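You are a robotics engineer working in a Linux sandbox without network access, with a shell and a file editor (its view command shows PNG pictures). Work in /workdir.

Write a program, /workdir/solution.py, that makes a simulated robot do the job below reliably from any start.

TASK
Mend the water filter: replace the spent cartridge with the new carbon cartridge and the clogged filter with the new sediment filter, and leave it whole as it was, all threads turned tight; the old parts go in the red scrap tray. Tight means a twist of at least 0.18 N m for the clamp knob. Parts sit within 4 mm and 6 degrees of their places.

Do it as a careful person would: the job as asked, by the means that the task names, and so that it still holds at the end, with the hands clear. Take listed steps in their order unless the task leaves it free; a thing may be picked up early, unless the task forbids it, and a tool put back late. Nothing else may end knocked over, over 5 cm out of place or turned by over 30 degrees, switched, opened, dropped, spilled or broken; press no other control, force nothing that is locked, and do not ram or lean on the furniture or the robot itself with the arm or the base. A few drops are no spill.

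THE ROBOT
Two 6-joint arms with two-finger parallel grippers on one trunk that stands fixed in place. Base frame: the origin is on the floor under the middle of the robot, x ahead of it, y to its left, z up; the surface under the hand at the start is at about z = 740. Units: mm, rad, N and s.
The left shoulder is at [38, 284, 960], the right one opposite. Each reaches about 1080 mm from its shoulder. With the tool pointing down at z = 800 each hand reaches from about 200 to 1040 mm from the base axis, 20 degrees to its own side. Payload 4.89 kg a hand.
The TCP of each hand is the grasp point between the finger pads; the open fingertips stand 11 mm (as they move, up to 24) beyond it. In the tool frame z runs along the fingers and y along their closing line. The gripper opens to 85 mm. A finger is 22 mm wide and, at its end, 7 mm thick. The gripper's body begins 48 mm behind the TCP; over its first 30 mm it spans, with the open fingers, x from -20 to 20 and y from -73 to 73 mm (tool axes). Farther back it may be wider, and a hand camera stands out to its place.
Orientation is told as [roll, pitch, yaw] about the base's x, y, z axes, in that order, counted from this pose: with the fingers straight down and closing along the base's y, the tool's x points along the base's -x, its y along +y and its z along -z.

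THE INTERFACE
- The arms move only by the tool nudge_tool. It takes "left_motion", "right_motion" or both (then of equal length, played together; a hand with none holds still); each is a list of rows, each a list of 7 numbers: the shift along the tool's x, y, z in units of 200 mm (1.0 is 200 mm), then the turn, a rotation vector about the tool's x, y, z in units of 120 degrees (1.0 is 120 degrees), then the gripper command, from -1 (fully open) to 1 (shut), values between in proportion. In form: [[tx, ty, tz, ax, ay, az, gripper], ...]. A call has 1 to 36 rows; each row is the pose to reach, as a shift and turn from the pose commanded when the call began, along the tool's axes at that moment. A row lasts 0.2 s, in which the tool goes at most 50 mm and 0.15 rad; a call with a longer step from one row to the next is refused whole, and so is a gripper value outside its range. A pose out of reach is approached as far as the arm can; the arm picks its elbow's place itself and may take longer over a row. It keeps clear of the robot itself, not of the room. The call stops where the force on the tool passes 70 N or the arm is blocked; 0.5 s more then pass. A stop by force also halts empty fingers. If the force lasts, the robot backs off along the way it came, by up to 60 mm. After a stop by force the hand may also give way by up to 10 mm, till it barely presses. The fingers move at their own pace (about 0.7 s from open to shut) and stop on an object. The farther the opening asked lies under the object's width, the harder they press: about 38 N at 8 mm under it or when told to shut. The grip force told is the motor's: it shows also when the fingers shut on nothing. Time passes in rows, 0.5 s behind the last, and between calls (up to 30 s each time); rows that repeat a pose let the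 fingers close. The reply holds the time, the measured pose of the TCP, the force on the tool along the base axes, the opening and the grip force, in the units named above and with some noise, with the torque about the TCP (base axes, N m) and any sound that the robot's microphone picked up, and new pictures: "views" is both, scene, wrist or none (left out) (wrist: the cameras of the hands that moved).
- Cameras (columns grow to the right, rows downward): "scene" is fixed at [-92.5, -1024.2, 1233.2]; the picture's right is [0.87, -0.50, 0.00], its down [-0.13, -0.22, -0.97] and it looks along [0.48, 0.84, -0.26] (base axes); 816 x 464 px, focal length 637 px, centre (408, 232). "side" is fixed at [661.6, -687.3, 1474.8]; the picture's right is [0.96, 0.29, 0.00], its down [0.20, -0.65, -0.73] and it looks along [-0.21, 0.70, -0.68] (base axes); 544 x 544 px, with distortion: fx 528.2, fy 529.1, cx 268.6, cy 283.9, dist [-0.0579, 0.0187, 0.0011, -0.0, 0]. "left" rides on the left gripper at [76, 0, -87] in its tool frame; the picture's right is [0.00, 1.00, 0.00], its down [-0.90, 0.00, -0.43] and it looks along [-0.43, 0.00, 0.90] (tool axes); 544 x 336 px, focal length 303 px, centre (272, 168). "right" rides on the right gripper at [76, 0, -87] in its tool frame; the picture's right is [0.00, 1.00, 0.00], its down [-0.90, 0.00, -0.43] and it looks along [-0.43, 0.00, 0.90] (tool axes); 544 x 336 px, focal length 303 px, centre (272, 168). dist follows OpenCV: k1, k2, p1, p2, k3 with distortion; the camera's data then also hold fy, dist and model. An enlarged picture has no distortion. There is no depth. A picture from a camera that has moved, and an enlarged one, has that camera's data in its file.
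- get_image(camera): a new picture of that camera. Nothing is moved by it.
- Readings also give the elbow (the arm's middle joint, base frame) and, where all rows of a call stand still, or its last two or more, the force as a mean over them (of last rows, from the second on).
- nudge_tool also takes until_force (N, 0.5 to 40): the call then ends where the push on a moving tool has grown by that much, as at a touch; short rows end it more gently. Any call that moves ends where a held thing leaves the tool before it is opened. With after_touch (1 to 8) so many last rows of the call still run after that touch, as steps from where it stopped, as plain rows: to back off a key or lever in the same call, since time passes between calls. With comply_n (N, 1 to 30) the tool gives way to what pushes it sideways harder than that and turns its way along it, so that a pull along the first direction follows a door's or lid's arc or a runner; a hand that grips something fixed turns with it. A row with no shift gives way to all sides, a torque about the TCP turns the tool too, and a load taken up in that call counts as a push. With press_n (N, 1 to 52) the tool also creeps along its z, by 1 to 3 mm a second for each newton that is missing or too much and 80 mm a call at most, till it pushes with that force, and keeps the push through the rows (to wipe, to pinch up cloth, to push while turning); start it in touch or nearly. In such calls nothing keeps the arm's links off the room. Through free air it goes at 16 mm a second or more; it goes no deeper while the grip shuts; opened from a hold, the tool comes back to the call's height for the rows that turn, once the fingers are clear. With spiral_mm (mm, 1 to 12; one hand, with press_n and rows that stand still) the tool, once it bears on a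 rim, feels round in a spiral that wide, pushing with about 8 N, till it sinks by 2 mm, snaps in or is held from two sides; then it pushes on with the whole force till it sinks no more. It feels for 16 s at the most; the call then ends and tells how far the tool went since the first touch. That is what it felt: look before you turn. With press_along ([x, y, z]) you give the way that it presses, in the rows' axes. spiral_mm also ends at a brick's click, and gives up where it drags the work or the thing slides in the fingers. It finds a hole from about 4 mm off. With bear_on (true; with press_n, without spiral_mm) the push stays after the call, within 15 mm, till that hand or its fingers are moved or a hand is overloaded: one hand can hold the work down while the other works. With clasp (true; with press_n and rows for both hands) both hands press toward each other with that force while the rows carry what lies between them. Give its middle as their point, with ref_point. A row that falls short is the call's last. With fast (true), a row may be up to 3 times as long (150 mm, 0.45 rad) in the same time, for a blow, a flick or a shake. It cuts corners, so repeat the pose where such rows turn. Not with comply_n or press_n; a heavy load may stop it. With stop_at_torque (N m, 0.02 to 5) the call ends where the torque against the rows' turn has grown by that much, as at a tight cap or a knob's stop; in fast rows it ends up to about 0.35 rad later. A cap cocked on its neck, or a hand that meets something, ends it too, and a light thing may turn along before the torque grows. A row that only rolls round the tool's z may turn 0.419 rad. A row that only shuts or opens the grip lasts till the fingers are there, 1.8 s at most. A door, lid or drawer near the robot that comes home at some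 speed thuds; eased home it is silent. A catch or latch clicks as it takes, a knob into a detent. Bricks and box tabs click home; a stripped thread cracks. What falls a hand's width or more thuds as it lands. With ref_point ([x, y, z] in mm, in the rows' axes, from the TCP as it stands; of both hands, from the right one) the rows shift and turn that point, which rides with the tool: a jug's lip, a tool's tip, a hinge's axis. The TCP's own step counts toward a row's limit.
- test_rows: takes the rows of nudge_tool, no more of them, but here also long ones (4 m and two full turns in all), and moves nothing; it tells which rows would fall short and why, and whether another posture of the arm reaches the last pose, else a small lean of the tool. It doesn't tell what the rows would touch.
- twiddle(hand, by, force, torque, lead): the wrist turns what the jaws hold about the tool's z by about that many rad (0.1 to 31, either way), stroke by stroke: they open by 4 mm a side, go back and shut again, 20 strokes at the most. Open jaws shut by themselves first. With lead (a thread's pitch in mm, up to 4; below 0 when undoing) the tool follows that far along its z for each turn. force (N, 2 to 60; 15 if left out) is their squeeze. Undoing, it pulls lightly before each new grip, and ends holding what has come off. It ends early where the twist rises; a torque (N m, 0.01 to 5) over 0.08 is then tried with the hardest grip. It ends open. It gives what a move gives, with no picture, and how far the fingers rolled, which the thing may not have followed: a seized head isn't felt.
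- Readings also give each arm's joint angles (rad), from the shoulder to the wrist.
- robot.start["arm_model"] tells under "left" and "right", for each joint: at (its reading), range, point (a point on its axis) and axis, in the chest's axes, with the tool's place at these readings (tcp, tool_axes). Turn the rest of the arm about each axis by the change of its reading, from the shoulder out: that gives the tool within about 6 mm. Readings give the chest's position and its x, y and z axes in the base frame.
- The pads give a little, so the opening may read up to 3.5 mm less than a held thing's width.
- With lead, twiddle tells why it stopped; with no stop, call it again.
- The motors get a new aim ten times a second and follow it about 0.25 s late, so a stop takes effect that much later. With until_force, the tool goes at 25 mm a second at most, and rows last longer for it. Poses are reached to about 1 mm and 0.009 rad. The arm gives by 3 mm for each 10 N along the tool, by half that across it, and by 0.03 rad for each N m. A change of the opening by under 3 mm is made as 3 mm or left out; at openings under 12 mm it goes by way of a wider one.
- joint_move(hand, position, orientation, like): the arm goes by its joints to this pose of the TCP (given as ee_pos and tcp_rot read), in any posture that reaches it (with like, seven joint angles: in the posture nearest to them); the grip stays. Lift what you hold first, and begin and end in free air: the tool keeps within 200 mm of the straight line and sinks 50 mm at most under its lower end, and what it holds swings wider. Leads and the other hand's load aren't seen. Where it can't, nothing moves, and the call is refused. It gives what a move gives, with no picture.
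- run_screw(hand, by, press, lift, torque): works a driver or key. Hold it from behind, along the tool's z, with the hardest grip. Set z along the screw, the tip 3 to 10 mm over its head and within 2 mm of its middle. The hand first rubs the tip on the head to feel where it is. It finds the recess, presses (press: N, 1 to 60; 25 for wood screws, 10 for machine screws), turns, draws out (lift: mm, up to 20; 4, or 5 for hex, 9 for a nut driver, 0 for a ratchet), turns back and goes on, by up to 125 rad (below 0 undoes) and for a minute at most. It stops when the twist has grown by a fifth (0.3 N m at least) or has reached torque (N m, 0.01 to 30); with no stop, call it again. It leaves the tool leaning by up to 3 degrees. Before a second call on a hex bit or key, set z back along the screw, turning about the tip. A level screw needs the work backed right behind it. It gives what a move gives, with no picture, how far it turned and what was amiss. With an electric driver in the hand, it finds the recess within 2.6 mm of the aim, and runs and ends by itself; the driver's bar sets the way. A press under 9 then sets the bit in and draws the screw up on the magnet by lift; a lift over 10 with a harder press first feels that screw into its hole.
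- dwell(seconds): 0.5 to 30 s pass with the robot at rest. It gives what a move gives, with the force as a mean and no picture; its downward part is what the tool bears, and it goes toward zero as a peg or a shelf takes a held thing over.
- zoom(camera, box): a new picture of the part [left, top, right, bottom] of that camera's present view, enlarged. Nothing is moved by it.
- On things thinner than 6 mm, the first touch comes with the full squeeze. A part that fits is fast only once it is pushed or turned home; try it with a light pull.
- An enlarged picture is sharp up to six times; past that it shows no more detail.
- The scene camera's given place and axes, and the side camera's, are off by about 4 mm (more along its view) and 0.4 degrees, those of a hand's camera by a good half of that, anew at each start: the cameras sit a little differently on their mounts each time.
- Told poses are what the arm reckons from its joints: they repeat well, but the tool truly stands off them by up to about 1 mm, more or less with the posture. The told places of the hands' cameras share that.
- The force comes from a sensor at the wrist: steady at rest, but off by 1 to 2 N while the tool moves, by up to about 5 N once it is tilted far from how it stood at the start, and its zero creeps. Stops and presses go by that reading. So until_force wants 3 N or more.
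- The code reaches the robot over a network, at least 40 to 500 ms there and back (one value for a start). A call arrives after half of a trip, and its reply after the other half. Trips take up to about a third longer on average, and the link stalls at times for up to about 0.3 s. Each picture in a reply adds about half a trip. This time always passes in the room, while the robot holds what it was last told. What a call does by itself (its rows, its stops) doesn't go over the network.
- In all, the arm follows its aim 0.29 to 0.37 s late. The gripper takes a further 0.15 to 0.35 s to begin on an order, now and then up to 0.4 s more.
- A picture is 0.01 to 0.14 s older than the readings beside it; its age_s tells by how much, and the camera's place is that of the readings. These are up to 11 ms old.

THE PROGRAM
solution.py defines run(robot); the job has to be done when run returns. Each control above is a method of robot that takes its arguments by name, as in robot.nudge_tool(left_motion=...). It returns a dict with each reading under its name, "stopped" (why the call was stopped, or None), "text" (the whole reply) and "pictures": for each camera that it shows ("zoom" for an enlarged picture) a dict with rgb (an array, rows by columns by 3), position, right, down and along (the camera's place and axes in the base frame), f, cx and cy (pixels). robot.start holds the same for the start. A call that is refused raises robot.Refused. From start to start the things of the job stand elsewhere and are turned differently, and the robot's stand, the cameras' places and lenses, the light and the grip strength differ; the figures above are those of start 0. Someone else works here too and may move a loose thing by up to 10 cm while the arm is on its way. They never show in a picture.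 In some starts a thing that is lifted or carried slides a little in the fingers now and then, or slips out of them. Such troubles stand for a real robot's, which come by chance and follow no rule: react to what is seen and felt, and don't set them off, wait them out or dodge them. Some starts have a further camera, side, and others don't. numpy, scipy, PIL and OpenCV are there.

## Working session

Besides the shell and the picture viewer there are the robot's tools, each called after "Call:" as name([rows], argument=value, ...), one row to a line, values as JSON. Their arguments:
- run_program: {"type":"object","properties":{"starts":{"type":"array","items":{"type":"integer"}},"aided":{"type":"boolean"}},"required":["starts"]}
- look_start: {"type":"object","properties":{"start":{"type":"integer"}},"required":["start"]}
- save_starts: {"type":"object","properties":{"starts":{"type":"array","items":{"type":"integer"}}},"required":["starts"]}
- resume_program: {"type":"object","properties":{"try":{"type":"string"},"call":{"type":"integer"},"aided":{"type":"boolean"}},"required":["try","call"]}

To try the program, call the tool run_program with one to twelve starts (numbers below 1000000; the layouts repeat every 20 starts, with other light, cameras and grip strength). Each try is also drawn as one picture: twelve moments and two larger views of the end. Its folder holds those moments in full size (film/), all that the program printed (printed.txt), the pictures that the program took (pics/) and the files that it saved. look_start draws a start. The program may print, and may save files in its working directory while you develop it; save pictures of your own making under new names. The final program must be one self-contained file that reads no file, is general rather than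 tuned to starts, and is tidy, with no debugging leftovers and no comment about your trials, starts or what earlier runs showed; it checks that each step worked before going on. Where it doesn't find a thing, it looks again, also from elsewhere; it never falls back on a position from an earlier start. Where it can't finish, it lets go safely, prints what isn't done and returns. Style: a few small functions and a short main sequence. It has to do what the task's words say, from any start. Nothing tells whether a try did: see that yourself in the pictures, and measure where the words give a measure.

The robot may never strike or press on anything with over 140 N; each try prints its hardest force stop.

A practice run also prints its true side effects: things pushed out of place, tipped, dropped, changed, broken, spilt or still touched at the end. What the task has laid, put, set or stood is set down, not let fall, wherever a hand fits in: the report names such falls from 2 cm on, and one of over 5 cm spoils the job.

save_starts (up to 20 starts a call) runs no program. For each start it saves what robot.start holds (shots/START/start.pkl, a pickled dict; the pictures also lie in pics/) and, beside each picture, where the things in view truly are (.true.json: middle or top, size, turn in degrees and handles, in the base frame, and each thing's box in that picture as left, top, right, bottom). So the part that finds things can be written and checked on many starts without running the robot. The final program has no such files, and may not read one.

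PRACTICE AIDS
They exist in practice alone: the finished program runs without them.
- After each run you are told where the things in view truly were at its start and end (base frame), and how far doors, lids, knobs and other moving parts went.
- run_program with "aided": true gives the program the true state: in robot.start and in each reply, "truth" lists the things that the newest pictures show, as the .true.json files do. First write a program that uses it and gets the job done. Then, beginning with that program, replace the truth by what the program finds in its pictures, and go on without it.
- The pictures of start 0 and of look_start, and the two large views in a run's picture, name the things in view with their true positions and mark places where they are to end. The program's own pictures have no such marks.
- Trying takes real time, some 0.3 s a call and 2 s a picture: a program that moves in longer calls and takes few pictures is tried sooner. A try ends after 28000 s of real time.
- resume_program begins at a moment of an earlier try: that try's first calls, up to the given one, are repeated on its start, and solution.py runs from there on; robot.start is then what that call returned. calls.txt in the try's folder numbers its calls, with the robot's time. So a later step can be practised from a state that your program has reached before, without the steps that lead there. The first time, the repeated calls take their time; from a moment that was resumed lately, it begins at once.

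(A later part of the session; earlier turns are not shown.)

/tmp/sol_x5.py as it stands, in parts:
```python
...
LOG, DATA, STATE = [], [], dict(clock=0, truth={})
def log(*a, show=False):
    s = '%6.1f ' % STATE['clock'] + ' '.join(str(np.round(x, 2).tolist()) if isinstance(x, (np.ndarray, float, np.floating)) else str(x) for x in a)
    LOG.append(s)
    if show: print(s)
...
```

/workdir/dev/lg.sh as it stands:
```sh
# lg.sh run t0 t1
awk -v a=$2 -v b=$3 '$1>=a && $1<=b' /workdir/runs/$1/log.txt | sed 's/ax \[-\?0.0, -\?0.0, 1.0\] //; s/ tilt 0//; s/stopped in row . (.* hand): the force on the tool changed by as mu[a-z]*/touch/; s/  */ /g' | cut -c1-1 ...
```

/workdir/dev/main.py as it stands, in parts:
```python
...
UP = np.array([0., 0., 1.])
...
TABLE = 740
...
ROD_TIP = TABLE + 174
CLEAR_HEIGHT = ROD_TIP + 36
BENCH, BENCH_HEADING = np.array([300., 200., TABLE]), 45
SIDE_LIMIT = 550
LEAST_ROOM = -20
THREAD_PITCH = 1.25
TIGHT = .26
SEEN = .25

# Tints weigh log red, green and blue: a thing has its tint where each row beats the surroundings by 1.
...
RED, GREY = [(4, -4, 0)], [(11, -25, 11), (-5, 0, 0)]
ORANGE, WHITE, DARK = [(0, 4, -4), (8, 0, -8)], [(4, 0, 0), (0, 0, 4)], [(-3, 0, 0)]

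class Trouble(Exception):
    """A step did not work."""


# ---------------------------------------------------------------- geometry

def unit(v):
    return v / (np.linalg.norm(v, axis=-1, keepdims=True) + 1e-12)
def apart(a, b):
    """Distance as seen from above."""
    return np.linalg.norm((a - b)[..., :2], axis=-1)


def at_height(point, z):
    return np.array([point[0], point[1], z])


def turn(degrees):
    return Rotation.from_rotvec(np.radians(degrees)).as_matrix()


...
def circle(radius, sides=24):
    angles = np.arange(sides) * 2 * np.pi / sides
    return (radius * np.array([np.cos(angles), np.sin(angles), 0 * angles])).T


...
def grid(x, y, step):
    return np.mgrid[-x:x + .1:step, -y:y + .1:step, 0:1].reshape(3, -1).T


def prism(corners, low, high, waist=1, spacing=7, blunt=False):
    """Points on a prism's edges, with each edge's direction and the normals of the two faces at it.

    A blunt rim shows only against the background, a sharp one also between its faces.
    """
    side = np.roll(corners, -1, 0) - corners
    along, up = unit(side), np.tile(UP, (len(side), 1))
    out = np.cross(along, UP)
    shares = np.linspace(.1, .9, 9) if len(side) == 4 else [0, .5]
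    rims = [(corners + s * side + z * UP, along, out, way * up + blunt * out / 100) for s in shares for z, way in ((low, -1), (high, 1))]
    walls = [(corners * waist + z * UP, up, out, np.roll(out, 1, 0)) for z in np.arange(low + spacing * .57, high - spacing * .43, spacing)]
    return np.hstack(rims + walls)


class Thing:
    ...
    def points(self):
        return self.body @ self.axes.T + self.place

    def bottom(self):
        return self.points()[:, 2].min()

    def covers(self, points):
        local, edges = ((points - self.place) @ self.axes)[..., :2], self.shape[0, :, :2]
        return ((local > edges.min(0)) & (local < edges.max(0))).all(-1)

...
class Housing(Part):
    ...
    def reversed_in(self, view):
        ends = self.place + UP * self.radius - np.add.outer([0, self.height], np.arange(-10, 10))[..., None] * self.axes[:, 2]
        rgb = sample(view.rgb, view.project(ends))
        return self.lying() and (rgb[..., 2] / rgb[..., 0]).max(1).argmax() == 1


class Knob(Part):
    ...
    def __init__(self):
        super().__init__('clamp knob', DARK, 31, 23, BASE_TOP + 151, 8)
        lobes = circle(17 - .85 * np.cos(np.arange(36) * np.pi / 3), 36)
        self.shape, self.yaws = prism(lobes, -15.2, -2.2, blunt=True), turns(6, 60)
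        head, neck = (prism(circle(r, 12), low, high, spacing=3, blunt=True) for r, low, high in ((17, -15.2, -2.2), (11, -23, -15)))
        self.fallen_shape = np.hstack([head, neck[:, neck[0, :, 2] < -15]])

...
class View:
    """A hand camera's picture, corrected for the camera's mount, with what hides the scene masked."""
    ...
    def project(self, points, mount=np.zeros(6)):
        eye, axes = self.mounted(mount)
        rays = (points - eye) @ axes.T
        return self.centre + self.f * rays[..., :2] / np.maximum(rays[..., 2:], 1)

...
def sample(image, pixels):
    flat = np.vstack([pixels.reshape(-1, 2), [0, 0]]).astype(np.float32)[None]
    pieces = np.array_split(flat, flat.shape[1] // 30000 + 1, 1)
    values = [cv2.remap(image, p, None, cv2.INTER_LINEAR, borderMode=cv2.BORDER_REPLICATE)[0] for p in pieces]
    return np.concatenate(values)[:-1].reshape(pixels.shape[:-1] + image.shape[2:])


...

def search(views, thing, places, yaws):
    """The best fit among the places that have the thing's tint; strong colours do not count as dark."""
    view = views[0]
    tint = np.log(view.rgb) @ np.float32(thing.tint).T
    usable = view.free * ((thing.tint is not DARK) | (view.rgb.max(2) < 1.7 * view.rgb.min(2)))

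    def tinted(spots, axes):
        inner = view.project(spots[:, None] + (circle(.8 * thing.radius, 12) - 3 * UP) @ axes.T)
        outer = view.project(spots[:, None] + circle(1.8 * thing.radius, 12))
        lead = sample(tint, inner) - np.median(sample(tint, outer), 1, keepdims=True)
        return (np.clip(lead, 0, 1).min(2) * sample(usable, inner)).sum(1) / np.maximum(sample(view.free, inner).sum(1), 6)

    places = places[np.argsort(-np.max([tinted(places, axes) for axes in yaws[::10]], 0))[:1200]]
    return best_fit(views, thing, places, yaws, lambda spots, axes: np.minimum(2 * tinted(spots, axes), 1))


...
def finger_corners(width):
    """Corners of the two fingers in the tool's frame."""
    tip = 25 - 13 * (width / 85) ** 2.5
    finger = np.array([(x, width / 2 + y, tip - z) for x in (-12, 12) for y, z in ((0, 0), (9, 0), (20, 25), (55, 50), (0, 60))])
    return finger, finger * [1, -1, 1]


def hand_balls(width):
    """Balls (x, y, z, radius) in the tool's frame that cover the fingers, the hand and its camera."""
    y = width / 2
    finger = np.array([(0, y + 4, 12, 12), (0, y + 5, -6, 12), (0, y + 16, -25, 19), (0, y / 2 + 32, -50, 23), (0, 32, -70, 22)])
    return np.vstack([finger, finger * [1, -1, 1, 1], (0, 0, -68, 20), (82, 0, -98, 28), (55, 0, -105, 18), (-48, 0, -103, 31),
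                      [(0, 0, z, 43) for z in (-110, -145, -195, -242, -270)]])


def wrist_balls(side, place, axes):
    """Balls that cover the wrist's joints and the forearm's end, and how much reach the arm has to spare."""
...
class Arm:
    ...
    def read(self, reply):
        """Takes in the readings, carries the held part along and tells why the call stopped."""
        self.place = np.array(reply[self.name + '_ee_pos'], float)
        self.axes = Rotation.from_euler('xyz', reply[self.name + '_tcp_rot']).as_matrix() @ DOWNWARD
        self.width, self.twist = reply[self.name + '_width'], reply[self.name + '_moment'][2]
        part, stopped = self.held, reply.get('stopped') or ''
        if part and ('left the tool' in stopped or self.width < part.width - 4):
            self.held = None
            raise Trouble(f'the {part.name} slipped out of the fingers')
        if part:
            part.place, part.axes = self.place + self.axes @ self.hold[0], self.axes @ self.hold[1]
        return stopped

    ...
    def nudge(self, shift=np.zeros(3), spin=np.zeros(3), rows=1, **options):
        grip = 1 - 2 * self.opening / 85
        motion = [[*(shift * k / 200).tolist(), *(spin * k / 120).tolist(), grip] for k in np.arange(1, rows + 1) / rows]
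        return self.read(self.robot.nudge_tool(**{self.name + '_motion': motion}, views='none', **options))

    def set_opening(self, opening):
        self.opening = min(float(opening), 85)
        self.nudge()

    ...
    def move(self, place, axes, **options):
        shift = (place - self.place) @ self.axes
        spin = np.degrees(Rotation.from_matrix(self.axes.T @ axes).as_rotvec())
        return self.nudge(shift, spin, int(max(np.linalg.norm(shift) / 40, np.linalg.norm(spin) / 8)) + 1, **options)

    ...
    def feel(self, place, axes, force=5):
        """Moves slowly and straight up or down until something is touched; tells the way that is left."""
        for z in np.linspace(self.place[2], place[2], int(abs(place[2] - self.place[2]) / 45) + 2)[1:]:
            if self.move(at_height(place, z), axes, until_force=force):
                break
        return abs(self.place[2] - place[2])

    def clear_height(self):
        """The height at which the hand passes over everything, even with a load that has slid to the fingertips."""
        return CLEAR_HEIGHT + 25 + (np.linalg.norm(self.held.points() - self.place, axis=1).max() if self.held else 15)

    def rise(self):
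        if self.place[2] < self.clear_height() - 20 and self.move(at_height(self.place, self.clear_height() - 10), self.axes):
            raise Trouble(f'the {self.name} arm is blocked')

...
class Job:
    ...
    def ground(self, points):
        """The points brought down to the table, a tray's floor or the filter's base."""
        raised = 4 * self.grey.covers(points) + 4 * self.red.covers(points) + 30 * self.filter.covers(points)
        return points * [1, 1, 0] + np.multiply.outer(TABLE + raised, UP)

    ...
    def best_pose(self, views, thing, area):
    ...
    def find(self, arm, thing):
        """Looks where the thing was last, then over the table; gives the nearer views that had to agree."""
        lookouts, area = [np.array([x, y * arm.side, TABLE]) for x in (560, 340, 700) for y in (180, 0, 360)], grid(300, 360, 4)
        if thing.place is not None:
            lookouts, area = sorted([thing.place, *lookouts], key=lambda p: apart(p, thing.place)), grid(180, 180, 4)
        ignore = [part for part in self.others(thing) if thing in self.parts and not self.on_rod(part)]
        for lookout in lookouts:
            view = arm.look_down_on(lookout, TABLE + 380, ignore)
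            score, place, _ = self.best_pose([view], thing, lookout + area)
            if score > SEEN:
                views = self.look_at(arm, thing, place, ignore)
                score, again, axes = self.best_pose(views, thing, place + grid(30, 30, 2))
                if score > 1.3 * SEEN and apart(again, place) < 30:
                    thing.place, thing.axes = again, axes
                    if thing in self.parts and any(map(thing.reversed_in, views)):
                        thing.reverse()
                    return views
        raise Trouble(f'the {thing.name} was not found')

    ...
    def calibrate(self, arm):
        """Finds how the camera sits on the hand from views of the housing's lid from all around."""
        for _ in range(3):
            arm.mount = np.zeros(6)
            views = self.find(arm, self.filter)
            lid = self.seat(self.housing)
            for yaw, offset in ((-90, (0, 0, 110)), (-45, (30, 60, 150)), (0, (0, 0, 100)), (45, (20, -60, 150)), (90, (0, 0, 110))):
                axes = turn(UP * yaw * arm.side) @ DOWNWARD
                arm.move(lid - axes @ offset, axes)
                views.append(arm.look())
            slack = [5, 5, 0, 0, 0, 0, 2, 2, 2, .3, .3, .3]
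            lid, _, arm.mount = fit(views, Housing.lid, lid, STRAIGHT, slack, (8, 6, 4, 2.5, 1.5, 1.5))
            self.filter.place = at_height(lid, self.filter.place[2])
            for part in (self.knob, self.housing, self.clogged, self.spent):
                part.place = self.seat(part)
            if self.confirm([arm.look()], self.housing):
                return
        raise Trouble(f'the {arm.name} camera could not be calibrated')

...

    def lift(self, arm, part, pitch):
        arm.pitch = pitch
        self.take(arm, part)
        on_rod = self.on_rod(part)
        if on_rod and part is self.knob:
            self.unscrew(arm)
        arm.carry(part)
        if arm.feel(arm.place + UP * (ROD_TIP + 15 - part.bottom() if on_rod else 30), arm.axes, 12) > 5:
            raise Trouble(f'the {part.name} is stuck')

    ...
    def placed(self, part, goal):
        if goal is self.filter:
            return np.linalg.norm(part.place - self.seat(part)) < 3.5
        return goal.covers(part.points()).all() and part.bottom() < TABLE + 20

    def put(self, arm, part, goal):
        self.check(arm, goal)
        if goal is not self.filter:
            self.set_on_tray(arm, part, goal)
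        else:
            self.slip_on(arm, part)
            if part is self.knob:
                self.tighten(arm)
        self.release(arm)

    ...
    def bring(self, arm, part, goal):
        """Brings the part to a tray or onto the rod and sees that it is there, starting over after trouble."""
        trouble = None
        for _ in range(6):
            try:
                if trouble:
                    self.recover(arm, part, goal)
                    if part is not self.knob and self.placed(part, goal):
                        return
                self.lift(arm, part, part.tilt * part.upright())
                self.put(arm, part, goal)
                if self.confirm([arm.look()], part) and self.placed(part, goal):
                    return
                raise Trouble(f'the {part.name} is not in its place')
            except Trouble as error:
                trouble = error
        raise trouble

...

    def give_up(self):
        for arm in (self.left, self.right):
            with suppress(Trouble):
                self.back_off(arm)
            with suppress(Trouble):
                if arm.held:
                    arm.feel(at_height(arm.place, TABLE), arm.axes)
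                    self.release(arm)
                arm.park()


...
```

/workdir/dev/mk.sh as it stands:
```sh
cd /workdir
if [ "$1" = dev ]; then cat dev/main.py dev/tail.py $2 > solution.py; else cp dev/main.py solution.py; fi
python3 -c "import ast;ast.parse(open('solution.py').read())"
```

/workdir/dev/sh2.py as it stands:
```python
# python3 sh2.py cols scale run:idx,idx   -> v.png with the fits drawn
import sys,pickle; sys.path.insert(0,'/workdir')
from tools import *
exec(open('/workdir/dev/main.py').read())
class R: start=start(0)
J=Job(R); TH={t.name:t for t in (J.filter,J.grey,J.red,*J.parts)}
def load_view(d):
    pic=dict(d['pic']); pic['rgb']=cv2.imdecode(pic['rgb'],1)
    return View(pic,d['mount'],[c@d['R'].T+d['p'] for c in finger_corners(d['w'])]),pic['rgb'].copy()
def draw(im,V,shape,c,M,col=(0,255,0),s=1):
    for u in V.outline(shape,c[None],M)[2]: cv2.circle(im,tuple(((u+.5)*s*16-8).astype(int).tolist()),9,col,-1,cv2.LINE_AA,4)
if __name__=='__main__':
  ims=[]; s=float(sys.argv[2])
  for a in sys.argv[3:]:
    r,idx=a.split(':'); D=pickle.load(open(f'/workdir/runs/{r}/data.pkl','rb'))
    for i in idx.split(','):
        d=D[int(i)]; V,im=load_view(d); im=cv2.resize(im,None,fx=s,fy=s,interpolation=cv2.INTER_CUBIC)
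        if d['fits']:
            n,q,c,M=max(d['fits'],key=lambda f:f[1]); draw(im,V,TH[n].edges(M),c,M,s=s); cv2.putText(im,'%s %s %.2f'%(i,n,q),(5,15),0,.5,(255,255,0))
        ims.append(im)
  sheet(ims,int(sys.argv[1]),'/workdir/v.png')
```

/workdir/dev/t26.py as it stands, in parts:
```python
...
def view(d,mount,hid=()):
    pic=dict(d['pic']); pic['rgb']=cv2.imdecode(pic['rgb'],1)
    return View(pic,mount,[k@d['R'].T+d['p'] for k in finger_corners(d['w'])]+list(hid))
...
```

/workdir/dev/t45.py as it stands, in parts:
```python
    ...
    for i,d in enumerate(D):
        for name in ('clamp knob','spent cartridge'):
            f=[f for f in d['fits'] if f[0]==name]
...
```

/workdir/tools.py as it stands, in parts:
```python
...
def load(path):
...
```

```bash
cd /workdir/dev; cat > t46.py <<'E'
import sys,glob; sys.argv=['x']
exec(open('sh2.py').read().split("if __name__")[0])
from multiprocessing import Pool
jobs=[]
for f in sorted(glob.glob('/workdir/runs/03[14]*/data.pkl')):
    r=f.split('/')[3]
    D=pickle.load(open(f,'rb'))
    for i,d in enumerate(D):
        t=[t for t in d['truth'] or [] if t['name']=='clogged filter']
        if t and d['cam']=='right' and t[0]['centre'][2]<775 and 'known' in d and any(f[0]=='red tray' for f in d['fits']): jobs.append((r,i,d,t[0]))
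def work(j):
    r,i,d,t=j; th=J.clogged
    for n,(p,M) in d['known'].items(): TH[n].place,TH[n].axes=p,M
    pic=dict(d['pic']); pic['rgb']=cv2.imdecode(pic['rgb'],1)
    V=View(pic,d['mount'],[c@d['R'].T+d['p'] for c in finger_corners(d['w'])]+[J.spent.points()])
    q,c,M=J.best_pose([V],th,np.array(t['centre'])+grid(100,100,4))
    top=np.array(t['centre'])+21*UP
    a=np.log(sample(V.rgb,V.project(top+circle(18,12)))).mean(0); b=np.median(np.log(sample(V.rgb,V.project(top+circle(41,12)))),0)
    return f'{r} {i} q {q:.2f} err {np.linalg.norm(c-21*M[:,2]-t["centre"]):.0f} lead {(a-b).round(2)} top {np.exp(a).round()}'
with Pool(6) as p: print('\n'.join(p.map(work,jobs)))
E
python3 t46.py | sed 's/_start/s/'
```

```text
031s1 41 q 0.51 err 5 lead [0.26 0.57 0.26] top [139. 108.  66.]
031s11 41 q 0.25 err 83 lead [0.21 0.68 0.39] top [149. 111.  66.]
031s13 47 q 0.44 err 3 lead [0.13 0.52 0.12] top [145. 105.  61.]
031s18 41 q 0.31 err 45 lead [0.14 0.59 0.24] top [145. 112.  66.]
031s2 41 q 0.40 err 2 lead [0.21 0.65 0.27] top [128.  92.  56.]
031s3 41 q 0.49 err 3 lead [0.17 0.59 0.21] top [146. 101.  54.]
031s7 41 q 0.38 err 3 lead [0.13 0.53 0.15] top [146. 104.  58.]
031s8 47 q 0.49 err 6 lead [0.25 0.66 0.26] top [132.  95.  51.]
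034s10 41 q 0.45 err 4 lead [0.22 0.66 0.29] top [158. 113.  65.]
034s11 41 q 0.27 err 60 lead [0.2  0.66 0.29] top [149. 111.  65.]
034s13 41 q 0.41 err 4 lead [0.15 0.52 0.17] top [149. 107.  63.]
034s16 41 q 0.30 err 49 lead [0.11 0.67 0.33] top [159. 112.  60.]
034s2 41 q 0.41 err 77 lead [0.23 0.67 0.3 ] top [128.  92.  56.]
034s4 41 q 0.50 err 3 lead [0.2  0.63 0.36] top [167. 126.  78.]
034s6 41 q 0.32 err 53 lead [0.08 0.62 0.4 ] top [159. 118.  72.]
034s9 41 q 0.50 err 5 lead [0.17 0.61 0.19] top [127.  92.  54.]
```

```bash
cd /workdir && python3 - <<'E'
s=open('dev/main.py').read()
def rep(a,b):
    global s
    assert s.count(a)==1,a
    s=s.replace(a,b)
rep('[(0, 4, -4), (8, 0, -8)]','[(0, 4, -4)]')
rep('''def search(views, thing, places, yaws):
    """The best fit among the places that have the thing's tint; strong colours do not count as dark."""
''','''def may_have(rgb, tint):
    """Where the colour itself allows the tint: a strong colour is not dark, and orange is reddish."""
    if tint is DARK:
        return rgb.max(2) < 1.7 * rgb.min(2)
    return (rgb[..., 0] > 1.15 * rgb[..., 1]) | (tint is not ORANGE)


def search(views, thing, places, yaws):
    """The best fit among the places that have the thing's tint."""
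''')
rep('''view.free * ((thing.tint is not DARK) | (view.rgb.max(2) < 1.7 * view.rgb.min(2)))''','view.free * may_have(view.rgb, thing.tint)')
open('dev/main.py','w').write(s)
E
cd dev; python3 t46.py | sed 's/_start/s/; s/lead.*//' | paste - - - -; sed "s/('clamp knob','spent cartridge')/('clogged filter',)/; s/else 3/else 8/; s/<17/<12/" t45.py > t47.py; python3 t47.py | sed 's/_start/s/' | paste - -
```

```text
031s1 41 q 0.83 err 2 	031s11 41 q 0.76 err 2 	031s13 47 q 0.83 err 1 	031s18 41 q 0.78 err 1 
031s2 41 q 0.80 err 1 	031s3 41 q 0.81 err 2 	031s7 41 q 0.65 err 1 	031s8 47 q 0.83 err 1 
034s10 41 q 0.83 err 2 	034s11 41 q 0.75 err 1 	034s13 41 q 0.83 err 2 	034s16 41 q 0.77 err 2 
034s2 41 q 0.80 err 2 	034s4 41 q 0.77 err 1 	034s6 41 q 0.79 err 2 	034s9 41 q 0.81 err 1 
021s15 36 clogg n1 t0 old 0.70 2 new 0.70 2 up	021s15 38 clogg n2 t0 old 0.76 2 new 0.76 2 up
021s6 36 clogg n1 t0 old 0.61 2 new 0.61 2 up	021s6 38 clogg n2 t0 old 0.72 2 new 0.72 2 up
031s8 39 clogg n1 t0 old 0.67 2 new 0.67 2 up	031s8 41 clogg n2 t0 old 0.72 1 new 0.72 1 up
```

```bash
cd /workdir && cat > dev/x6.py <<'E'
_slide = Job.measure_slide
def measure_slide(self, arm, part):
    if 'rng' not in STATE:
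        STATE['rng'] = np.random.default_rng(int(abs(self.filter.place[0]) * 100)); STATE['done'] = []
    rng = STATE['rng']
    if part in (self.clogged, self.spent) and part.name not in STATE['done']:
        STATE['done'].append(part.name)
        tip = turn(np.append(rng.uniform(-12, 12, 2), 0))
        arm.move(arm.place + UP * rng.uniform(0, 90) + np.append(rng.uniform(-30, 30, 2), 0), tip @ arm.axes)
        held = arm.held; arm.held = None; arm.set_opening(85); arm.opening = part.width - 12; arm.held = held
        log('TEST DROP', part.name, show=True); arm.nudge(rows=4)
    _slide(self, arm, part)
Job.measure_slide = measure_slide
Job.fit_new_parts = Job.close_filter = lambda self: None
E
sh dev/mk.sh dev dev/x6.py
```

```text
(no output)
```

Call:
run_program(starts=[0,3,5,7], aided=true)

```text
start 0: the program ran to its end; ended at 806 s after 387 calls; force stops 0; side effects: filter clogged was dropped, not set down; filter spent was dropped, not set down; picture: runs/036_start0/film.png
truly, at the start (base frame, mm): water filter middle [560.0, -8.0, 827.0], turned -76.0 degrees; carbon cartridge middle [549.0, 224.0, 781.0], turned -80.0 degrees; sediment filter middle [533.0, 313.0, 765.0], turned -80.0 degrees; clear housing middle [553.0, 24.0, 834.0], turned -76.0 degrees; clamp knob middle [553.0, 24.0, 909.0], turned -76.0 degrees; spent cartridge middle [553.0, 24.0, 807.0], turned -76.0 degrees; clogged filter middle [553.0, 24.0, 866.0], turned -76.0 degrees; filter scrap top [490.0, -242.0, 744.0], turned -68.0 degrees; red scrap tray middle [490.0, -242.0, 755.0], turned -68.0 degrees; grey tray middle [620.0, 283.0, 747.0], turned -80.0 degrees
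truly, at the end (base frame, mm): water filter middle [560.0, -8.0, 827.0], turned -76.0 degrees; carbon cartridge middle [549.0, 224.0, 781.0], turned -80.0 degrees; sediment filter middle [533.0, 313.0, 765.0], turned -80.0 degrees; clear housing middle [626.0, 270.0, 808.0], turned -70.0 degrees; clamp knob middle [697.0, 300.0, 755.0], turned -72.0 degrees; spent cartridge middle [463.0, -206.0, 779.0], turned -37.0 degrees; clogged filter middle [523.0, -197.0, 766.0], turned 13.0 degrees; filter scrap top [490.0, -242.0, 744.0], turned -68.0 degrees; red scrap tray middle [490.0, -242.0, 755.0], turned -68.0 degrees
 427.8 TEST DROP clogged filter
 430.2 TROUBLE the clogged filter slipped out of the fingers
 488.9 TEST DROP spent cartridge
 491.3 TROUBLE the spent cartridge slipped out of the fingers
 597.9 TROUBLE the spent cartridge was not found
 648.0 TROUBLE something is in the way of the fingers at the spent cartridge
 743.4 TROUBLE there is no room for the right hand
 765.4 TROUBLE there is no room for the right hand
 787.3 TROUBLE there is no room for the right hand
Not done, because there is no room for the right hand: scrap old parts, <lambda>, <lambda>

start 3: the program ran to its end; ended at 466 s after 188 calls; force stops 0; side effects: filter spent was dropped, not set down; filter clogged was dropped, not set down; picture: runs/036_start3/film.png
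truly, at the start (base frame, mm): water filter middle [576.0, -30.0, 827.0], turned -79.0 degrees; carbon cartridge middle [538.0, 224.0, 781.0], turned -101.0 degrees; sediment filter middle [554.0, 312.0, 765.0], turned -101.0 degrees; clear housing middle [569.0, 2.0, 834.0], turned -79.0 degrees; clamp knob middle [569.0, 2.0, 909.0], turned -79.0 degrees; spent cartridge middle [569.0, 2.0, 807.0], turned -79.0 degrees; clogged filter middle [569.0, 2.0, 866.0], turned -79.0 degrees; filter scrap top [581.0, -267.0, 744.0], turned -75.0 degrees; grey tray middle [625.0, 253.0, 747.0], turned -101.0 degrees; red scrap tray middle [581.0, -267.0, 755.0], turned -75.0 degrees; leaflet middle [878.0, -116.0, 873.0], turned -90.0 degrees
truly, at the end (base frame, mm): water filter middle [576.0, -30.0, 827.0], turned -79.0 degrees; carbon cartridge middle [538.0, 224.0, 781.0], turned -101.0 degrees; sediment filter middle [554.0, 312.0, 765.0], turned -101.0 degrees; clear housing middle [624.0, 239.0, 808.0], turned -75.0 degrees; clamp knob middle [701.0, 240.0, 755.0], turned -72.0 degrees; spent cartridge middle [600.0, -232.0, 766.0], turned 114.0 degrees; clogged filter middle [574.0, -290.0, 765.0], turned 11.0 degrees; filter scrap top [580.0, -267.0, 744.0], turned -74.0 degrees
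 387.1 TEST DROP clogged filter
 389.5 TROUBLE the clogged filter slipped out of the fingers
 440.7 TEST DROP spent cartridge
 442.8 TROUBLE the spent cartridge slipped out of the fingers
The filter is mended.

start 5: the program ran to its end; ended at 630 s after 233 calls; force stops 0; side effects: filter clogged was dropped, not set down; filter spent was dropped, not set down; picture: runs/036_start5/film.png
truly, at the start (base frame, mm): water filter middle [573.0, -27.0, 827.0], turned -117.0 degrees; carbon cartridge middle [581.0, 185.0, 781.0], turned -86.0 degrees; sediment filter middle [574.0, 275.0, 765.0], turned -86.0 degrees; clear housing middle [588.0, 2.0, 834.0], turned -117.0 degrees; clamp knob middle [588.0, 2.0, 909.0], turned -117.0 degrees; spent cartridge middle [588.0, 2.0, 807.0], turned -117.0 degrees; clogged filter middle [588.0, 2.0, 866.0], turned -117.0 degrees; filter scrap top [680.0, -265.0, 744.0], turned -89.0 degrees; grey tray middle [657.0, 236.0, 747.0], turned -86.0 degrees; red scrap tray middle [680.0, -265.0, 755.0], turned -89.0 degrees
truly, at the end (base frame, mm): water filter middle [573.0, -27.0, 827.0], turned -117.0 degrees; carbon cartridge middle [581.0, 185.0, 781.0], turned -86.0 degrees; sediment filter middle [574.0, 275.0, 765.0], turned -86.0 degrees; clear housing middle [659.0, 221.0, 808.0], turned -86.0 degrees; clamp knob middle [736.0, 243.0, 755.0], turned -132.0 degrees; spent cartridge middle [712.0, -230.0, 767.0], turned -30.0 degrees; clogged filter middle [650.0, -205.0, 766.0], turned 91.0 degrees; filter scrap top [680.0, -264.0, 744.0], turned -89.0 degrees
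 440.8 TEST DROP clogged filter
 443.4 TROUBLE the clogged filter slipped out of the fingers
 510.7 TEST DROP spent cartridge
 513.3 TROUBLE the spent cartridge slipped out of the fingers
 553.7 TROUBLE something is in the way of the fingers at the spent cartridge
 596.3 TROUBLE something is in the way of the fingers at the spent cartridge
The filter is mended.

start 7: the program ran to its end; ended at 527 s after 208 calls; force stops 0; side effects: filter clogged was dropped, not set down; filter spent was dropped, not set down; picture: runs/036_start7/film.png
truly, at the start (base frame, mm): water filter middle [676.0, -29.0, 827.0], turned -68.0 degrees; carbon cartridge middle [576.0, 188.0, 781.0], turned -99.0 degrees; sediment filter middle [590.0, 277.0, 765.0], turned -99.0 degrees; clear housing middle [664.0, 1.0, 834.0], turned -68.0 degrees; clamp knob middle [664.0, 1.0, 909.0], turned -68.0 degrees; spent cartridge middle [664.0, 1.0, 807.0], turned -68.0 degrees; clogged filter middle [664.0, 1.0, 866.0], turned -68.0 degrees; filter scrap top [598.0, -288.0, 744.0], turned -96.0 degrees; red scrap tray middle [598.0, -288.0, 755.0], turned -96.0 degrees; grey tray middle [662.0, 220.0, 747.0], turned -99.0 degrees
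truly, at the end (base frame, mm): water filter middle [676.0, -29.0, 827.0], turned -68.0 degrees; carbon cartridge middle [576.0, 188.0, 781.0], turned -99.0 degrees; sediment filter middle [590.0, 277.0, 765.0], turned -99.0 degrees; clear housing middle [666.0, 236.0, 808.0], turned -64.0 degrees; clamp knob middle [738.0, 208.0, 755.0], turned -72.0 degrees; spent cartridge middle [630.0, -308.0, 781.0], turned -40.0 degrees; clogged filter middle [591.0, -231.0, 767.0], turned 94.0 degrees; filter scrap top [598.0, -288.0, 744.0], turned -96.0 degrees
 412.0 TEST DROP clogged filter
 414.1 TROUBLE the clogged filter slipped out of the fingers
 444.2 TROUBLE something is in the way of the fingers at the clogged filter
 498.4 TEST DROP spent cartridge
 500.8 TROUBLE the spent cartridge slipped out of the fingers
The filter is mended.
```

```bash
cd /workdir && F="found\|pose\|stop\|TROUBLE\|took\|BROUGHT\|DROP"; sh dev/lg.sh 036_start0 425 790 | grep "$F" | grep -v "water filter" | cut -c1-130; echo;  sh dev/lg.sh 036_start5 510 630 | grep "$F" | cut -c1-130; echo; sh dev/lg.sh 036_start7 410 470 | grep "$F" | cut -c1-130
```

```text
 427.8 TEST DROP clogged filter
 430.2 TROUBLE the clogged filter slipped out of the fingers
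 450.6 found clogged filter [532.03, -212.61, 767.0] [0.74, -0.68, 0.0] err [-0.4, 0.6, 0.0] tilt 90
 450.6 BROUGHT clogged filter [532.03, -212.61, 767.0]
 450.6 pose [551.3, 24.2, 821.0] heading 12.0 room 25.5
 456.6 pose [553.34, 24.28, 821.0] heading 13.05 room 23.79
 468.5 took spent cartridge [553.2, 23.8, 820.7] w 45.6 F [0.5, -2.2, 0.4]
 481.3 pose [501.64, -275.98, 794.76] heading 66.0 room 21.67
 488.9 TEST DROP spent cartridge
 491.3 TROUBLE the spent cartridge slipped out of the fingers
 597.9 TROUBLE the spent cartridge was not found
 638.1 found spent cartridge [561.75, -193.35, 763.0] [0.97, 0.25, 0.0] err [62.4, 3.4, -16.0] tilt 68
 638.1 pose [538.48, -199.25, 766.9] heading 14.25 room -0.69
 643.5 pose [538.48, -199.25, 766.9] heading 14.25 room -0.69
 648.0 stop right touch [537.9, -199.4, 786.9] [0.9, -1.6, 1.2]
 648.0 TROUBLE something is in the way of the fingers at the spent cartridge
 743.4 found spent cartridge [189.05, -495.76, 763.0] [1.0, 0.02, 0.0] err [-311.4, -290.5, -16.0] tilt 68
 743.4 TROUBLE there is no room for the right hand
 765.4 found spent cartridge [188.96, -480.52, 763.0] [1.0, 0.02, 0.0] err [-311.5, -275.4, -16.0] tilt 68
 765.4 TROUBLE there is no room for the right hand
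 787.3 found spent cartridge [189.08, -478.95, 763.0] [1.0, 0.01, 0.0] err [-311.4, -273.3, -16.0] tilt 68
 787.3 TROUBLE there is no room for the right hand

 510.7 TEST DROP spent cartridge
 513.3 TROUBLE the spent cartridge slipped out of the fingers
 540.5 found spent cartridge [732.83, -198.13, 767.0] [0.49, 0.87, 0.0] err [1.5, 0.2, 1.0] tilt 90
 540.5 pose [721.07, -219.05, 770.9] heading 60.66 room -8.36
 548.4 pose [720.61, -219.38, 770.9] heading 59.98 room -8.24
 553.7 stop right touch [721.0, -219.1, 797.2] [0.0, 1.0, -0.7]
 553.7 TROUBLE something is in the way of the fingers at the spent cartridge
 582.8 found spent cartridge [732.16, -198.07, 767.0] [0.49, 0.87, 0.0] err [0.9, 0.2, 1.0] tilt 90
 582.8 pose [720.46, -219.03, 770.9] heading 60.84 room -8.3
 590.6 pose [720.61, -219.33, 770.9] heading 60.31 room -8.32
 596.3 stop right touch [721.2, -219.3, 786.7] [-0.6, 0.9, 0.1]
 596.3 TROUBLE something is in the way of the fingers at the spent cartridge
 623.9 found spent cartridge [730.96, -197.33, 767.0] [0.48, 0.88, 0.0] err [0.9, -0.2, 0.0] tilt 90
 623.9 BROUGHT spent cartridge [730.96, -197.33, 767.0]

 412.0 TEST DROP clogged filter
 414.1 TROUBLE the clogged filter slipped out of the fingers
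 434.4 found clogged filter [569.66, -239.43, 767.0] [0.99, -0.16, 0.0] err [-42.1, -5.0, 0.0] tilt 90
 434.4 pose [548.94, -236.03, 770.9] heading -9.32 room -5.07
 439.6 pose [548.94, -236.03, 770.9] heading -9.32 room -5.07
 444.2 stop right touch [549.2, -236.2, 786.6] [-0.2, 0.1, 0.9]
 444.2 TROUBLE something is in the way of the fingers at the clogged filter
 465.1 found clogged filter [612.05, -230.86, 767.0] [1.0, 0.03, 0.0] err [0.1, -0.5, 0.0] tilt 90
 465.1 BROUGHT clogged filter [612.05, -230.86, 767.0]
 465.1 pose [664.07, 0.55, 821.0] heading 12.0 room 28.61
```

```bash
cd /workdir && python3 - <<'E'
s=open('dev/main.py').read()
def rep(a,b):
    global s
    assert s.count(a)==1,a
    s=s.replace(a,b)
rep('''    """A step did not work."""
''','''    """A step did not work."""


class Slip(Trouble):
    """A part fell out of the hand."""
''')
rep("raise Trouble(f'the {part.name} slipped out","raise Slip(f'the {part.name} slipped out")
rep("return goal.covers(part.points()).all() and part.bottom() < TABLE + 20","return goal.covers(part.points().mean(0)) and part.bottom() < TABLE + 20")
rep('''        """Brings the part to a tray or onto the rod and sees that it is there, starting over after trouble."""
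''','''        """Brings the part to a tray or onto the rod and sees that it is there, starting over after trouble.

        A part that has only fallen into its place is taken up again and set down.
        """
''')
rep("if part is not self.knob and self.placed(part, goal):","if part is not self.knob and not isinstance(trouble, Slip) and self.placed(part, goal):")
open('dev/main.py','w').write(s)
E
cat > dev/x7.py <<'E'
# drops: scrap parts low over the tray, new parts while going down the rod
_slide = Job.measure_slide
def drop(arm, part):
    held = arm.held; arm.held = None; arm.set_opening(min(85, part.width + 25)); arm.opening = part.width - 12; arm.held = held
    log('TEST DROP', part.name, show=True); arm.nudge(rows=4)
_lower = Job.lower
def lower(self, arm, part, place, axes, floor):
    done = STATE.setdefault('done', [])
    rng = STATE.setdefault('rng', np.random.default_rng(int(abs(self.filter.place[0]) * 100)))
    rod = apart(place, self.filter.place) < 40
    if part is not self.knob and (rod or arm is self.right) and part.name not in done:
        if rod:
            if arm.feel(at_height(place, arm.place[2] - (part.bottom() - ROD_TIP) - 12), axes) < 2:
                done.append(part.name); drop(arm, part)
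        else:
            done.append(part.name); arm.move(arm.place - 35 * UP, axes); drop(arm, part)
    return _lower(self, arm, part, place, axes, floor)
Job.lower = lower
E
sh dev/mk.sh dev dev/x7.py
```

```text
(no output)
```

Call:
run_program(starts=[1,14,17,19], aided=true)

```text
start 1: the program ran to its end; ended at 1179 s after 520 calls; force stops 0; side effects: none; picture: runs/037_start1/film.png
truly, at the start (base frame, mm): water filter middle [598.0, -40.0, 827.0], turned -134.0 degrees; carbon cartridge middle [567.0, 223.0, 781.0], turned -115.0 degrees; sediment filter middle [605.0, 304.0, 765.0], turned -115.0 degrees; clear housing middle [621.0, -16.0, 834.0], turned -134.0 degrees; clamp knob middle [621.0, -16.0, 909.0], turned -134.0 degrees; spent cartridge middle [621.0, -16.0, 807.0], turned -134.0 degrees; clogged filter middle [621.0, -16.0, 866.0], turned -134.0 degrees; filter scrap top [572.0, -288.0, 744.0], turned -57.0 degrees; red scrap tray middle [572.0, -288.0, 755.0], turned -57.0 degrees; grey tray middle [658.0, 230.0, 747.0], turned -115.0 degrees
truly, at the end (base frame, mm): water filter middle [598.0, -39.0, 827.0], turned -134.0 degrees; carbon cartridge middle [621.0, -17.0, 807.0], turned -168.0 degrees; sediment filter middle [620.0, -16.0, 866.0], turned -104.0 degrees; clear housing middle [620.0, -16.0, 834.0], turned -137.0 degrees; clamp knob middle [621.0, -16.0, 909.0], turned -155.0 degrees; spent cartridge middle [553.0, -254.0, 781.0], turned -124.0 degrees; clogged filter middle [593.0, -315.0, 765.0], turned 172.0 degrees; filter scrap top [572.0, -288.0, 744.0], turned -57.0 degrees
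 419.3 TEST DROP clogged filter
 421.3 TROUBLE the clogged filter slipped out of the fingers
 524.1 TEST DROP spent cartridge
 526.4 TROUBLE the spent cartridge slipped out of the fingers
 636.0 TEST DROP carbon cartridge
 638.3 TROUBLE the carbon cartridge slipped out of the fingers
 763.2 TEST DROP sediment filter
 765.4 TROUBLE the sediment filter slipped out of the fingers
 871.6 TEST DROP housing
 873.9 TROUBLE the housing slipped out of the fingers
The filter is mended.

start 14: the program ran to its end; ended at 1240 s after 573 calls; force stops 0; side effects: none; picture: runs/037_start14/film.png
truly, at the start (base frame, mm): water filter middle [702.0, -20.0, 827.0], turned -136.0 degrees; carbon cartridge middle [549.0, 215.0, 781.0], turned -84.0 degrees; sediment filter middle [539.0, 304.0, 765.0], turned -84.0 degrees; clear housing middle [725.0, 2.0, 834.0], turned -136.0 degrees; clamp knob middle [725.0, 2.0, 909.0], turned -136.0 degrees; spent cartridge middle [725.0, 2.0, 807.0], turned -136.0 degrees; clogged filter middle [725.0, 2.0, 866.0], turned -136.0 degrees; filter scrap top [641.0, -261.0, 744.0], turned -94.0 degrees; red scrap tray middle [641.0, -261.0, 755.0], turned -94.0 degrees; grey tray middle [624.0, 268.0, 747.0], turned -84.0 degrees
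truly, at the end (base frame, mm): water filter middle [702.0, -20.0, 827.0], turned -136.0 degrees; carbon cartridge middle [724.0, 1.0, 807.0], turned -163.0 degrees; sediment filter middle [725.0, 1.0, 866.0], turned -111.0 degrees; clear housing middle [725.0, 2.0, 834.0], turned -133.0 degrees; clamp knob middle [725.0, 2.0, 909.0], turned -156.0 degrees; spent cartridge middle [641.0, -225.0, 781.0], turned -37.0 degrees; clogged filter middle [635.0, -297.0, 765.0], turned -98.0 degrees; filter scrap top [641.0, -261.0, 744.0], turned -94.0 degrees
 419.8 TEST DROP clogged filter
 422.0 TROUBLE the clogged filter slipped out of the fingers
 524.9 TEST DROP spent cartridge
 527.1 TROUBLE the spent cartridge slipped out of the fingers
 658.5 TEST DROP carbon cartridge
 660.8 TROUBLE the carbon cartridge slipped out of the fingers
 805.0 TEST DROP sediment filter
 807.3 TROUBLE the sediment filter slipped out of the fingers
 919.1 TEST DROP housing
 921.3 TROUBLE the housing slipped out of the fingers
The filter is mended.

start 17: the program ran to its end; ended at 1112 s after 527 calls; force stops 0; side effects: none; picture: runs/037_start17/film.png
truly, at the start (base frame, mm): water filter middle [757.0, 35.0, 827.0], turned -120.0 degrees; carbon cartridge middle [609.0, 266.0, 781.0], turned -92.0 degrees; sediment filter middle [612.0, 356.0, 765.0], turned -92.0 degrees; clear housing middle [774.0, 63.0, 834.0], turned -120.0 degrees; clamp knob middle [774.0, 63.0, 909.0], turned -120.0 degrees; spent cartridge middle [774.0, 63.0, 807.0], turned -120.0 degrees; clogged filter middle [774.0, 63.0, 866.0], turned -120.0 degrees; filter scrap top [678.0, -245.0, 744.0], turned -99.0 degrees; red scrap tray middle [678.0, -245.0, 755.0], turned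 -99.0 degrees
truly, at the end (base frame, mm): water filter middle [757.0, 35.0, 827.0], turned -120.0 degrees; carbon cartridge middle [774.0, 63.0, 807.0], turned -167.0 degrees; sediment filter middle [775.0, 63.0, 866.0], turned -151.0 degrees; clear housing middle [773.0, 64.0, 834.0], turned -122.0 degrees; clamp knob middle [774.0, 63.0, 909.0], turned -156.0 degrees; spent cartridge middle [683.0, -212.0, 781.0], turned -39.0 degrees; clogged filter middle [672.0, -282.0, 765.0], turned -69.0 degrees; filter scrap top [678.0, -245.0, 744.0], turned -99.0 degrees
 408.5 TEST DROP clogged filter
 410.6 TROUBLE the clogged filter slipped out of the fingers
 505.5 TEST DROP spent cartridge
 507.6 TROUBLE the spent cartridge slipped out of the fingers
 603.7 TEST DROP carbon cartridge
 605.6 TROUBLE the carbon cartridge slipped out of the fingers
 713.0 TEST DROP sediment filter
 714.9 TROUBLE the sediment filter slipped out of the fingers
 810.8 TEST DROP housing
 812.7 TROUBLE the housing slipped out of the fingers
The filter is mended.

start 19: the program ran to its end; ended at 1205 s after 561 calls; force stops 0; side effects: none; picture: runs/037_start19/film.png
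truly, at the start (base frame, mm): water filter middle [628.0, -44.0, 827.0], turned -66.0 degrees; carbon cartridge middle [587.0, 227.0, 781.0], turned -100.0 degrees; sediment filter middle [603.0, 316.0, 765.0], turned -100.0 degrees; clear housing middle [615.0, -15.0, 834.0], turned -66.0 degrees; clamp knob middle [615.0, -15.0, 909.0], turned -66.0 degrees; spent cartridge middle [615.0, -15.0, 807.0], turned -66.0 degrees; clogged filter middle [615.0, -15.0, 866.0], turned -66.0 degrees; filter scrap top [669.0, -310.0, 744.0], turned -57.0 degrees; red scrap tray middle [669.0, -310.0, 755.0], turned -57.0 degrees; grey tray middle [674.0, 258.0, 747.0], turned -100.0 degrees
truly, at the end (base frame, mm): water filter middle [628.0, -44.0, 827.0], turned -66.0 degrees; carbon cartridge middle [616.0, -14.0, 807.0], turned -148.0 degrees; sediment filter middle [615.0, -15.0, 866.0], turned -114.0 degrees; clear housing middle [615.0, -14.0, 834.0], turned -65.0 degrees; clamp knob middle [615.0, -15.0, 909.0], turned -96.0 degrees; spent cartridge middle [648.0, -279.0, 781.0], turned -99.0 degrees; clogged filter middle [687.0, -341.0, 765.0], turned -112.0 degrees; filter scrap top [669.0, -310.0, 744.0], turned -57.0 degrees
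 411.4 TEST DROP clogged filter
 413.6 TROUBLE the clogged filter slipped out of the fingers
 513.5 TEST DROP spent cartridge
 515.5 TROUBLE the spent cartridge slipped out of the fingers
 623.0 TEST DROP carbon cartridge
 625.2 TROUBLE the carbon cartridge slipped out of the fingers
 663.8    stop left stopped in row 2 (left hand): the held thing left the tool; the comman [613.2, -14.0, 898.2] [0.6, 2.0, -0.1]
 663.8 TROUBLE the carbon cartridge slipped out of the fingers
 794.2 TEST DROP sediment filter
 796.4 TROUBLE the sediment filter slipped out of the fingers
 896.6 TEST DROP housing
 898.8 TROUBLE the housing slipped out of the fingers
The filter is mended.
```

```bash
cd /workdir && python3 - <<'E'
import ast,re
s=open('dev/main.py').read(); t=ast.parse(s)
names=set()
for n in ast.walk(t):
    if isinstance(n,(ast.FunctionDef,ast.ClassDef)): names.add(n.name)
    if isinstance(n,ast.Name) and isinstance(n.ctx,ast.Store): names.add(n.id)
    if isinstance(n,ast.Attribute) and isinstance(n.ctx,ast.Store): names.add(n.attr)
    if isinstance(n,ast.arg): names.add(n.arg)
print([n for n in names if len(re.findall(r'\b%s\b'%n,s))<2])
for i,l in enumerate(s.split('\n'),1):
    if len(l)>125: print(i,len(l),l.strip()[:60])
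print(max((n.end_lineno-n.lineno+1,n.name) for n in ast.walk(t) if isinstance(n,ast.FunctionDef)))
E
```

```text
['run']
94 137 rims = [(corners + s * side + z * UP, along, out, way * up +
95 140 walls = [(corners * waist + z * UP, up, out, np.roll(out, 1,
186 126 ends = self.place + UP * self.radius - np.add.outer([0, self
199 133 head, neck = (prism(circle(r, 12), low, high, spacing=3, blu
349 129 finger = np.array([(x, width / 2 + y, tip - z) for x in (-12
356 129 finger = np.array([(0, y + 4, 12, 12), (0, y + 5, -6, 12), (
357 127 return np.vstack([finger, finger * [1, -1, 1, 1], (0, 0, -68
435 126 if self.place[2] < self.clear_height() - 20 and self.move(at
545 128 lookouts, area = [np.array([x, y * arm.side, TABLE]) for x i
582 133 for yaw, offset in ((-90, (0, 0, 110)), (-45, (30, 60, 150))
(27, 'fit')
```

```bash
cd /workdir && cp dev/main.py dev/main_e.py && python3 - <<'E'
s=open('dev/main.py').read()
def rep(a,b):
    global s
    assert s.count(a)==1,a
    s=s.replace(a,b)
rep('''BENCH, BENCH_HEADING = np.array([300., 200., TABLE]), 45
SIDE_LIMIT = 550
LEAST_ROOM = -20
THREAD_PITCH = 1.25
TIGHT = .26
SEEN = .25
''','''BENCH = np.array([300., 200., TABLE])  # free table, where fallen parts are turned
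BENCH_HEADING = 45
SIDE_LIMIT = 550  # the window sill begins beyond this y
LEAST_ROOM = -20  # the balls that stand for the hand are larger than it is
THREAD_PITCH = 1.25
TIGHT = .26  # N m, with a margin over the 0.18 asked
SEEN = .25  # the least score of an outline that counts as seen
''')
rep('''    rims = [(corners + s * side + z * UP, along, out, way * up + blunt * out / 100) for s in shares for z, way in ((low, -1), (high, 1))]
    walls = [(corners * waist + z * UP, up, out, np.roll(out, 1, 0)) for z in np.arange(low + spacing * .57, high - spacing * .43, spacing)]
''','''    levels = np.arange(low + spacing * .57, high - spacing * .43, spacing)
    rims = [(corners + s * side + z * UP, along, out, way * up + blunt * out / 100)
            for s in shares for z, way in ((low, -1), (high, 1))]
    walls = [(corners * waist + z * UP, up, out, np.roll(out, 1, 0)) for z in levels]
''')
rep('''        ends = self.place + UP * self.radius - np.add.outer([0, self.height], np.arange(-10, 10))[..., None] * self.axes[:, 2]
        rgb = sample(view.rgb, view.project(ends))
''','''        ends = np.add.outer([0, self.height], np.arange(-10, 10))[..., None] * self.axes[:, 2]
        rgb = sample(view.rgb, view.project(self.place + UP * self.radius - ends))
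''')
rep('''        head, neck = (prism(circle(r, 12), low, high, spacing=3, blunt=True) for r, low, high in ((17, -15.2, -2.2), (11, -23, -15)))
''','''        head = prism(circle(17, 12), -15.2, -2.2, spacing=3, blunt=True)
        neck = prism(circle(11, 12), -23, -15, spacing=3, blunt=True)
''')
rep('''    finger = np.array([(x, width / 2 + y, tip - z) for x in (-12, 12) for y, z in ((0, 0), (9, 0), (20, 25), (55, 50), (0, 60))])
''','''    profile = (0, 0), (9, 0), (20, 25), (55, 50), (0, 60)
    finger = np.array([(x, width / 2 + y, tip - z) for x in (-12, 12) for y, z in profile])
''')
rep('''    finger = np.array([(0, y + 4, 12, 12), (0, y + 5, -6, 12), (0, y + 16, -25, 19), (0, y / 2 + 32, -50, 23), (0, 32, -70, 22)])
    return np.vstack([finger, finger * [1, -1, 1, 1], (0, 0, -68, 20), (82, 0, -98, 28), (55, 0, -105, 18), (-48, 0, -103, 31),
                      [(0, 0, z, 43) for z in (-110, -145, -195, -242, -270)]])
''','''    finger = np.array([(0, y + 4, 12, 12), (0, y + 5, -6, 12), (0, y + 16, -25, 19), (0, y / 2 + 32, -50, 23),
                       (0, 32, -70, 22)])
    body = [(0, 0, -68, 20), *((0, 0, z, 43) for z in (-110, -145, -195, -242, -270))]
    fittings = [(82, 0, -98, 28), (55, 0, -105, 18), (-48, 0, -103, 31)]
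    return np.vstack([finger, finger * [1, -1, 1, 1], body, fittings])
''')
rep('''        if self.place[2] < self.clear_height() - 20 and self.move(at_height(self.place, self.clear_height() - 10), self.axes):
''','''        height = self.clear_height() - 10
        if self.place[2] < height - 10 and self.move(at_height(self.place, height), self.axes):
''')
rep('''        lookouts, area = [np.array([x, y * arm.side, TABLE]) for x in (560, 340, 700) for y in (180, 0, 360)], grid(300, 360, 4)
''','''        lookouts = [np.array([x, y * arm.side, TABLE]) for x in (560, 340, 700) for y in (180, 0, 360)]
        area = grid(300, 360, 4)
''')
rep('''            for yaw, offset in ((-90, (0, 0, 110)), (-45, (30, 60, 150)), (0, (0, 0, 100)), (45, (20, -60, 150)), (90, (0, 0, 110))):
''','''            for yaw, offset in zip(range(-90, 91, 45), offsets):
''')
rep('''from all around."""
        for _ in range(3):
''','''from all around."""
        offsets = (0, 0, 110), (30, 60, 150), (0, 0, 100), (20, -60, 150), (0, 0, 110)
        for _ in range(3):
''')
rep('''    def lift(self, arm, part, pitch):
''','''    def lift(self, arm, part, pitch):
        """Takes the part and draws it off the rod, or up from the ground."""
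''')
rep('''    def put(self, arm, part, goal):
''','''    def put(self, arm, part, goal):
        """Sees where the goal is now, and leaves the held part there."""
''')
rep('''    def give_up(self):
''','''    def give_up(self):
        """Sets down whatever is held and takes the hands away."""
''')
open('dev/main.py','w').write(s)
E
awk 'length>120 {print FNR": "length}' dev/main.py | tr '\n' ' '; sh dev/mk.sh dev
```

```text
342: 123 405: 121 761: 123 
```

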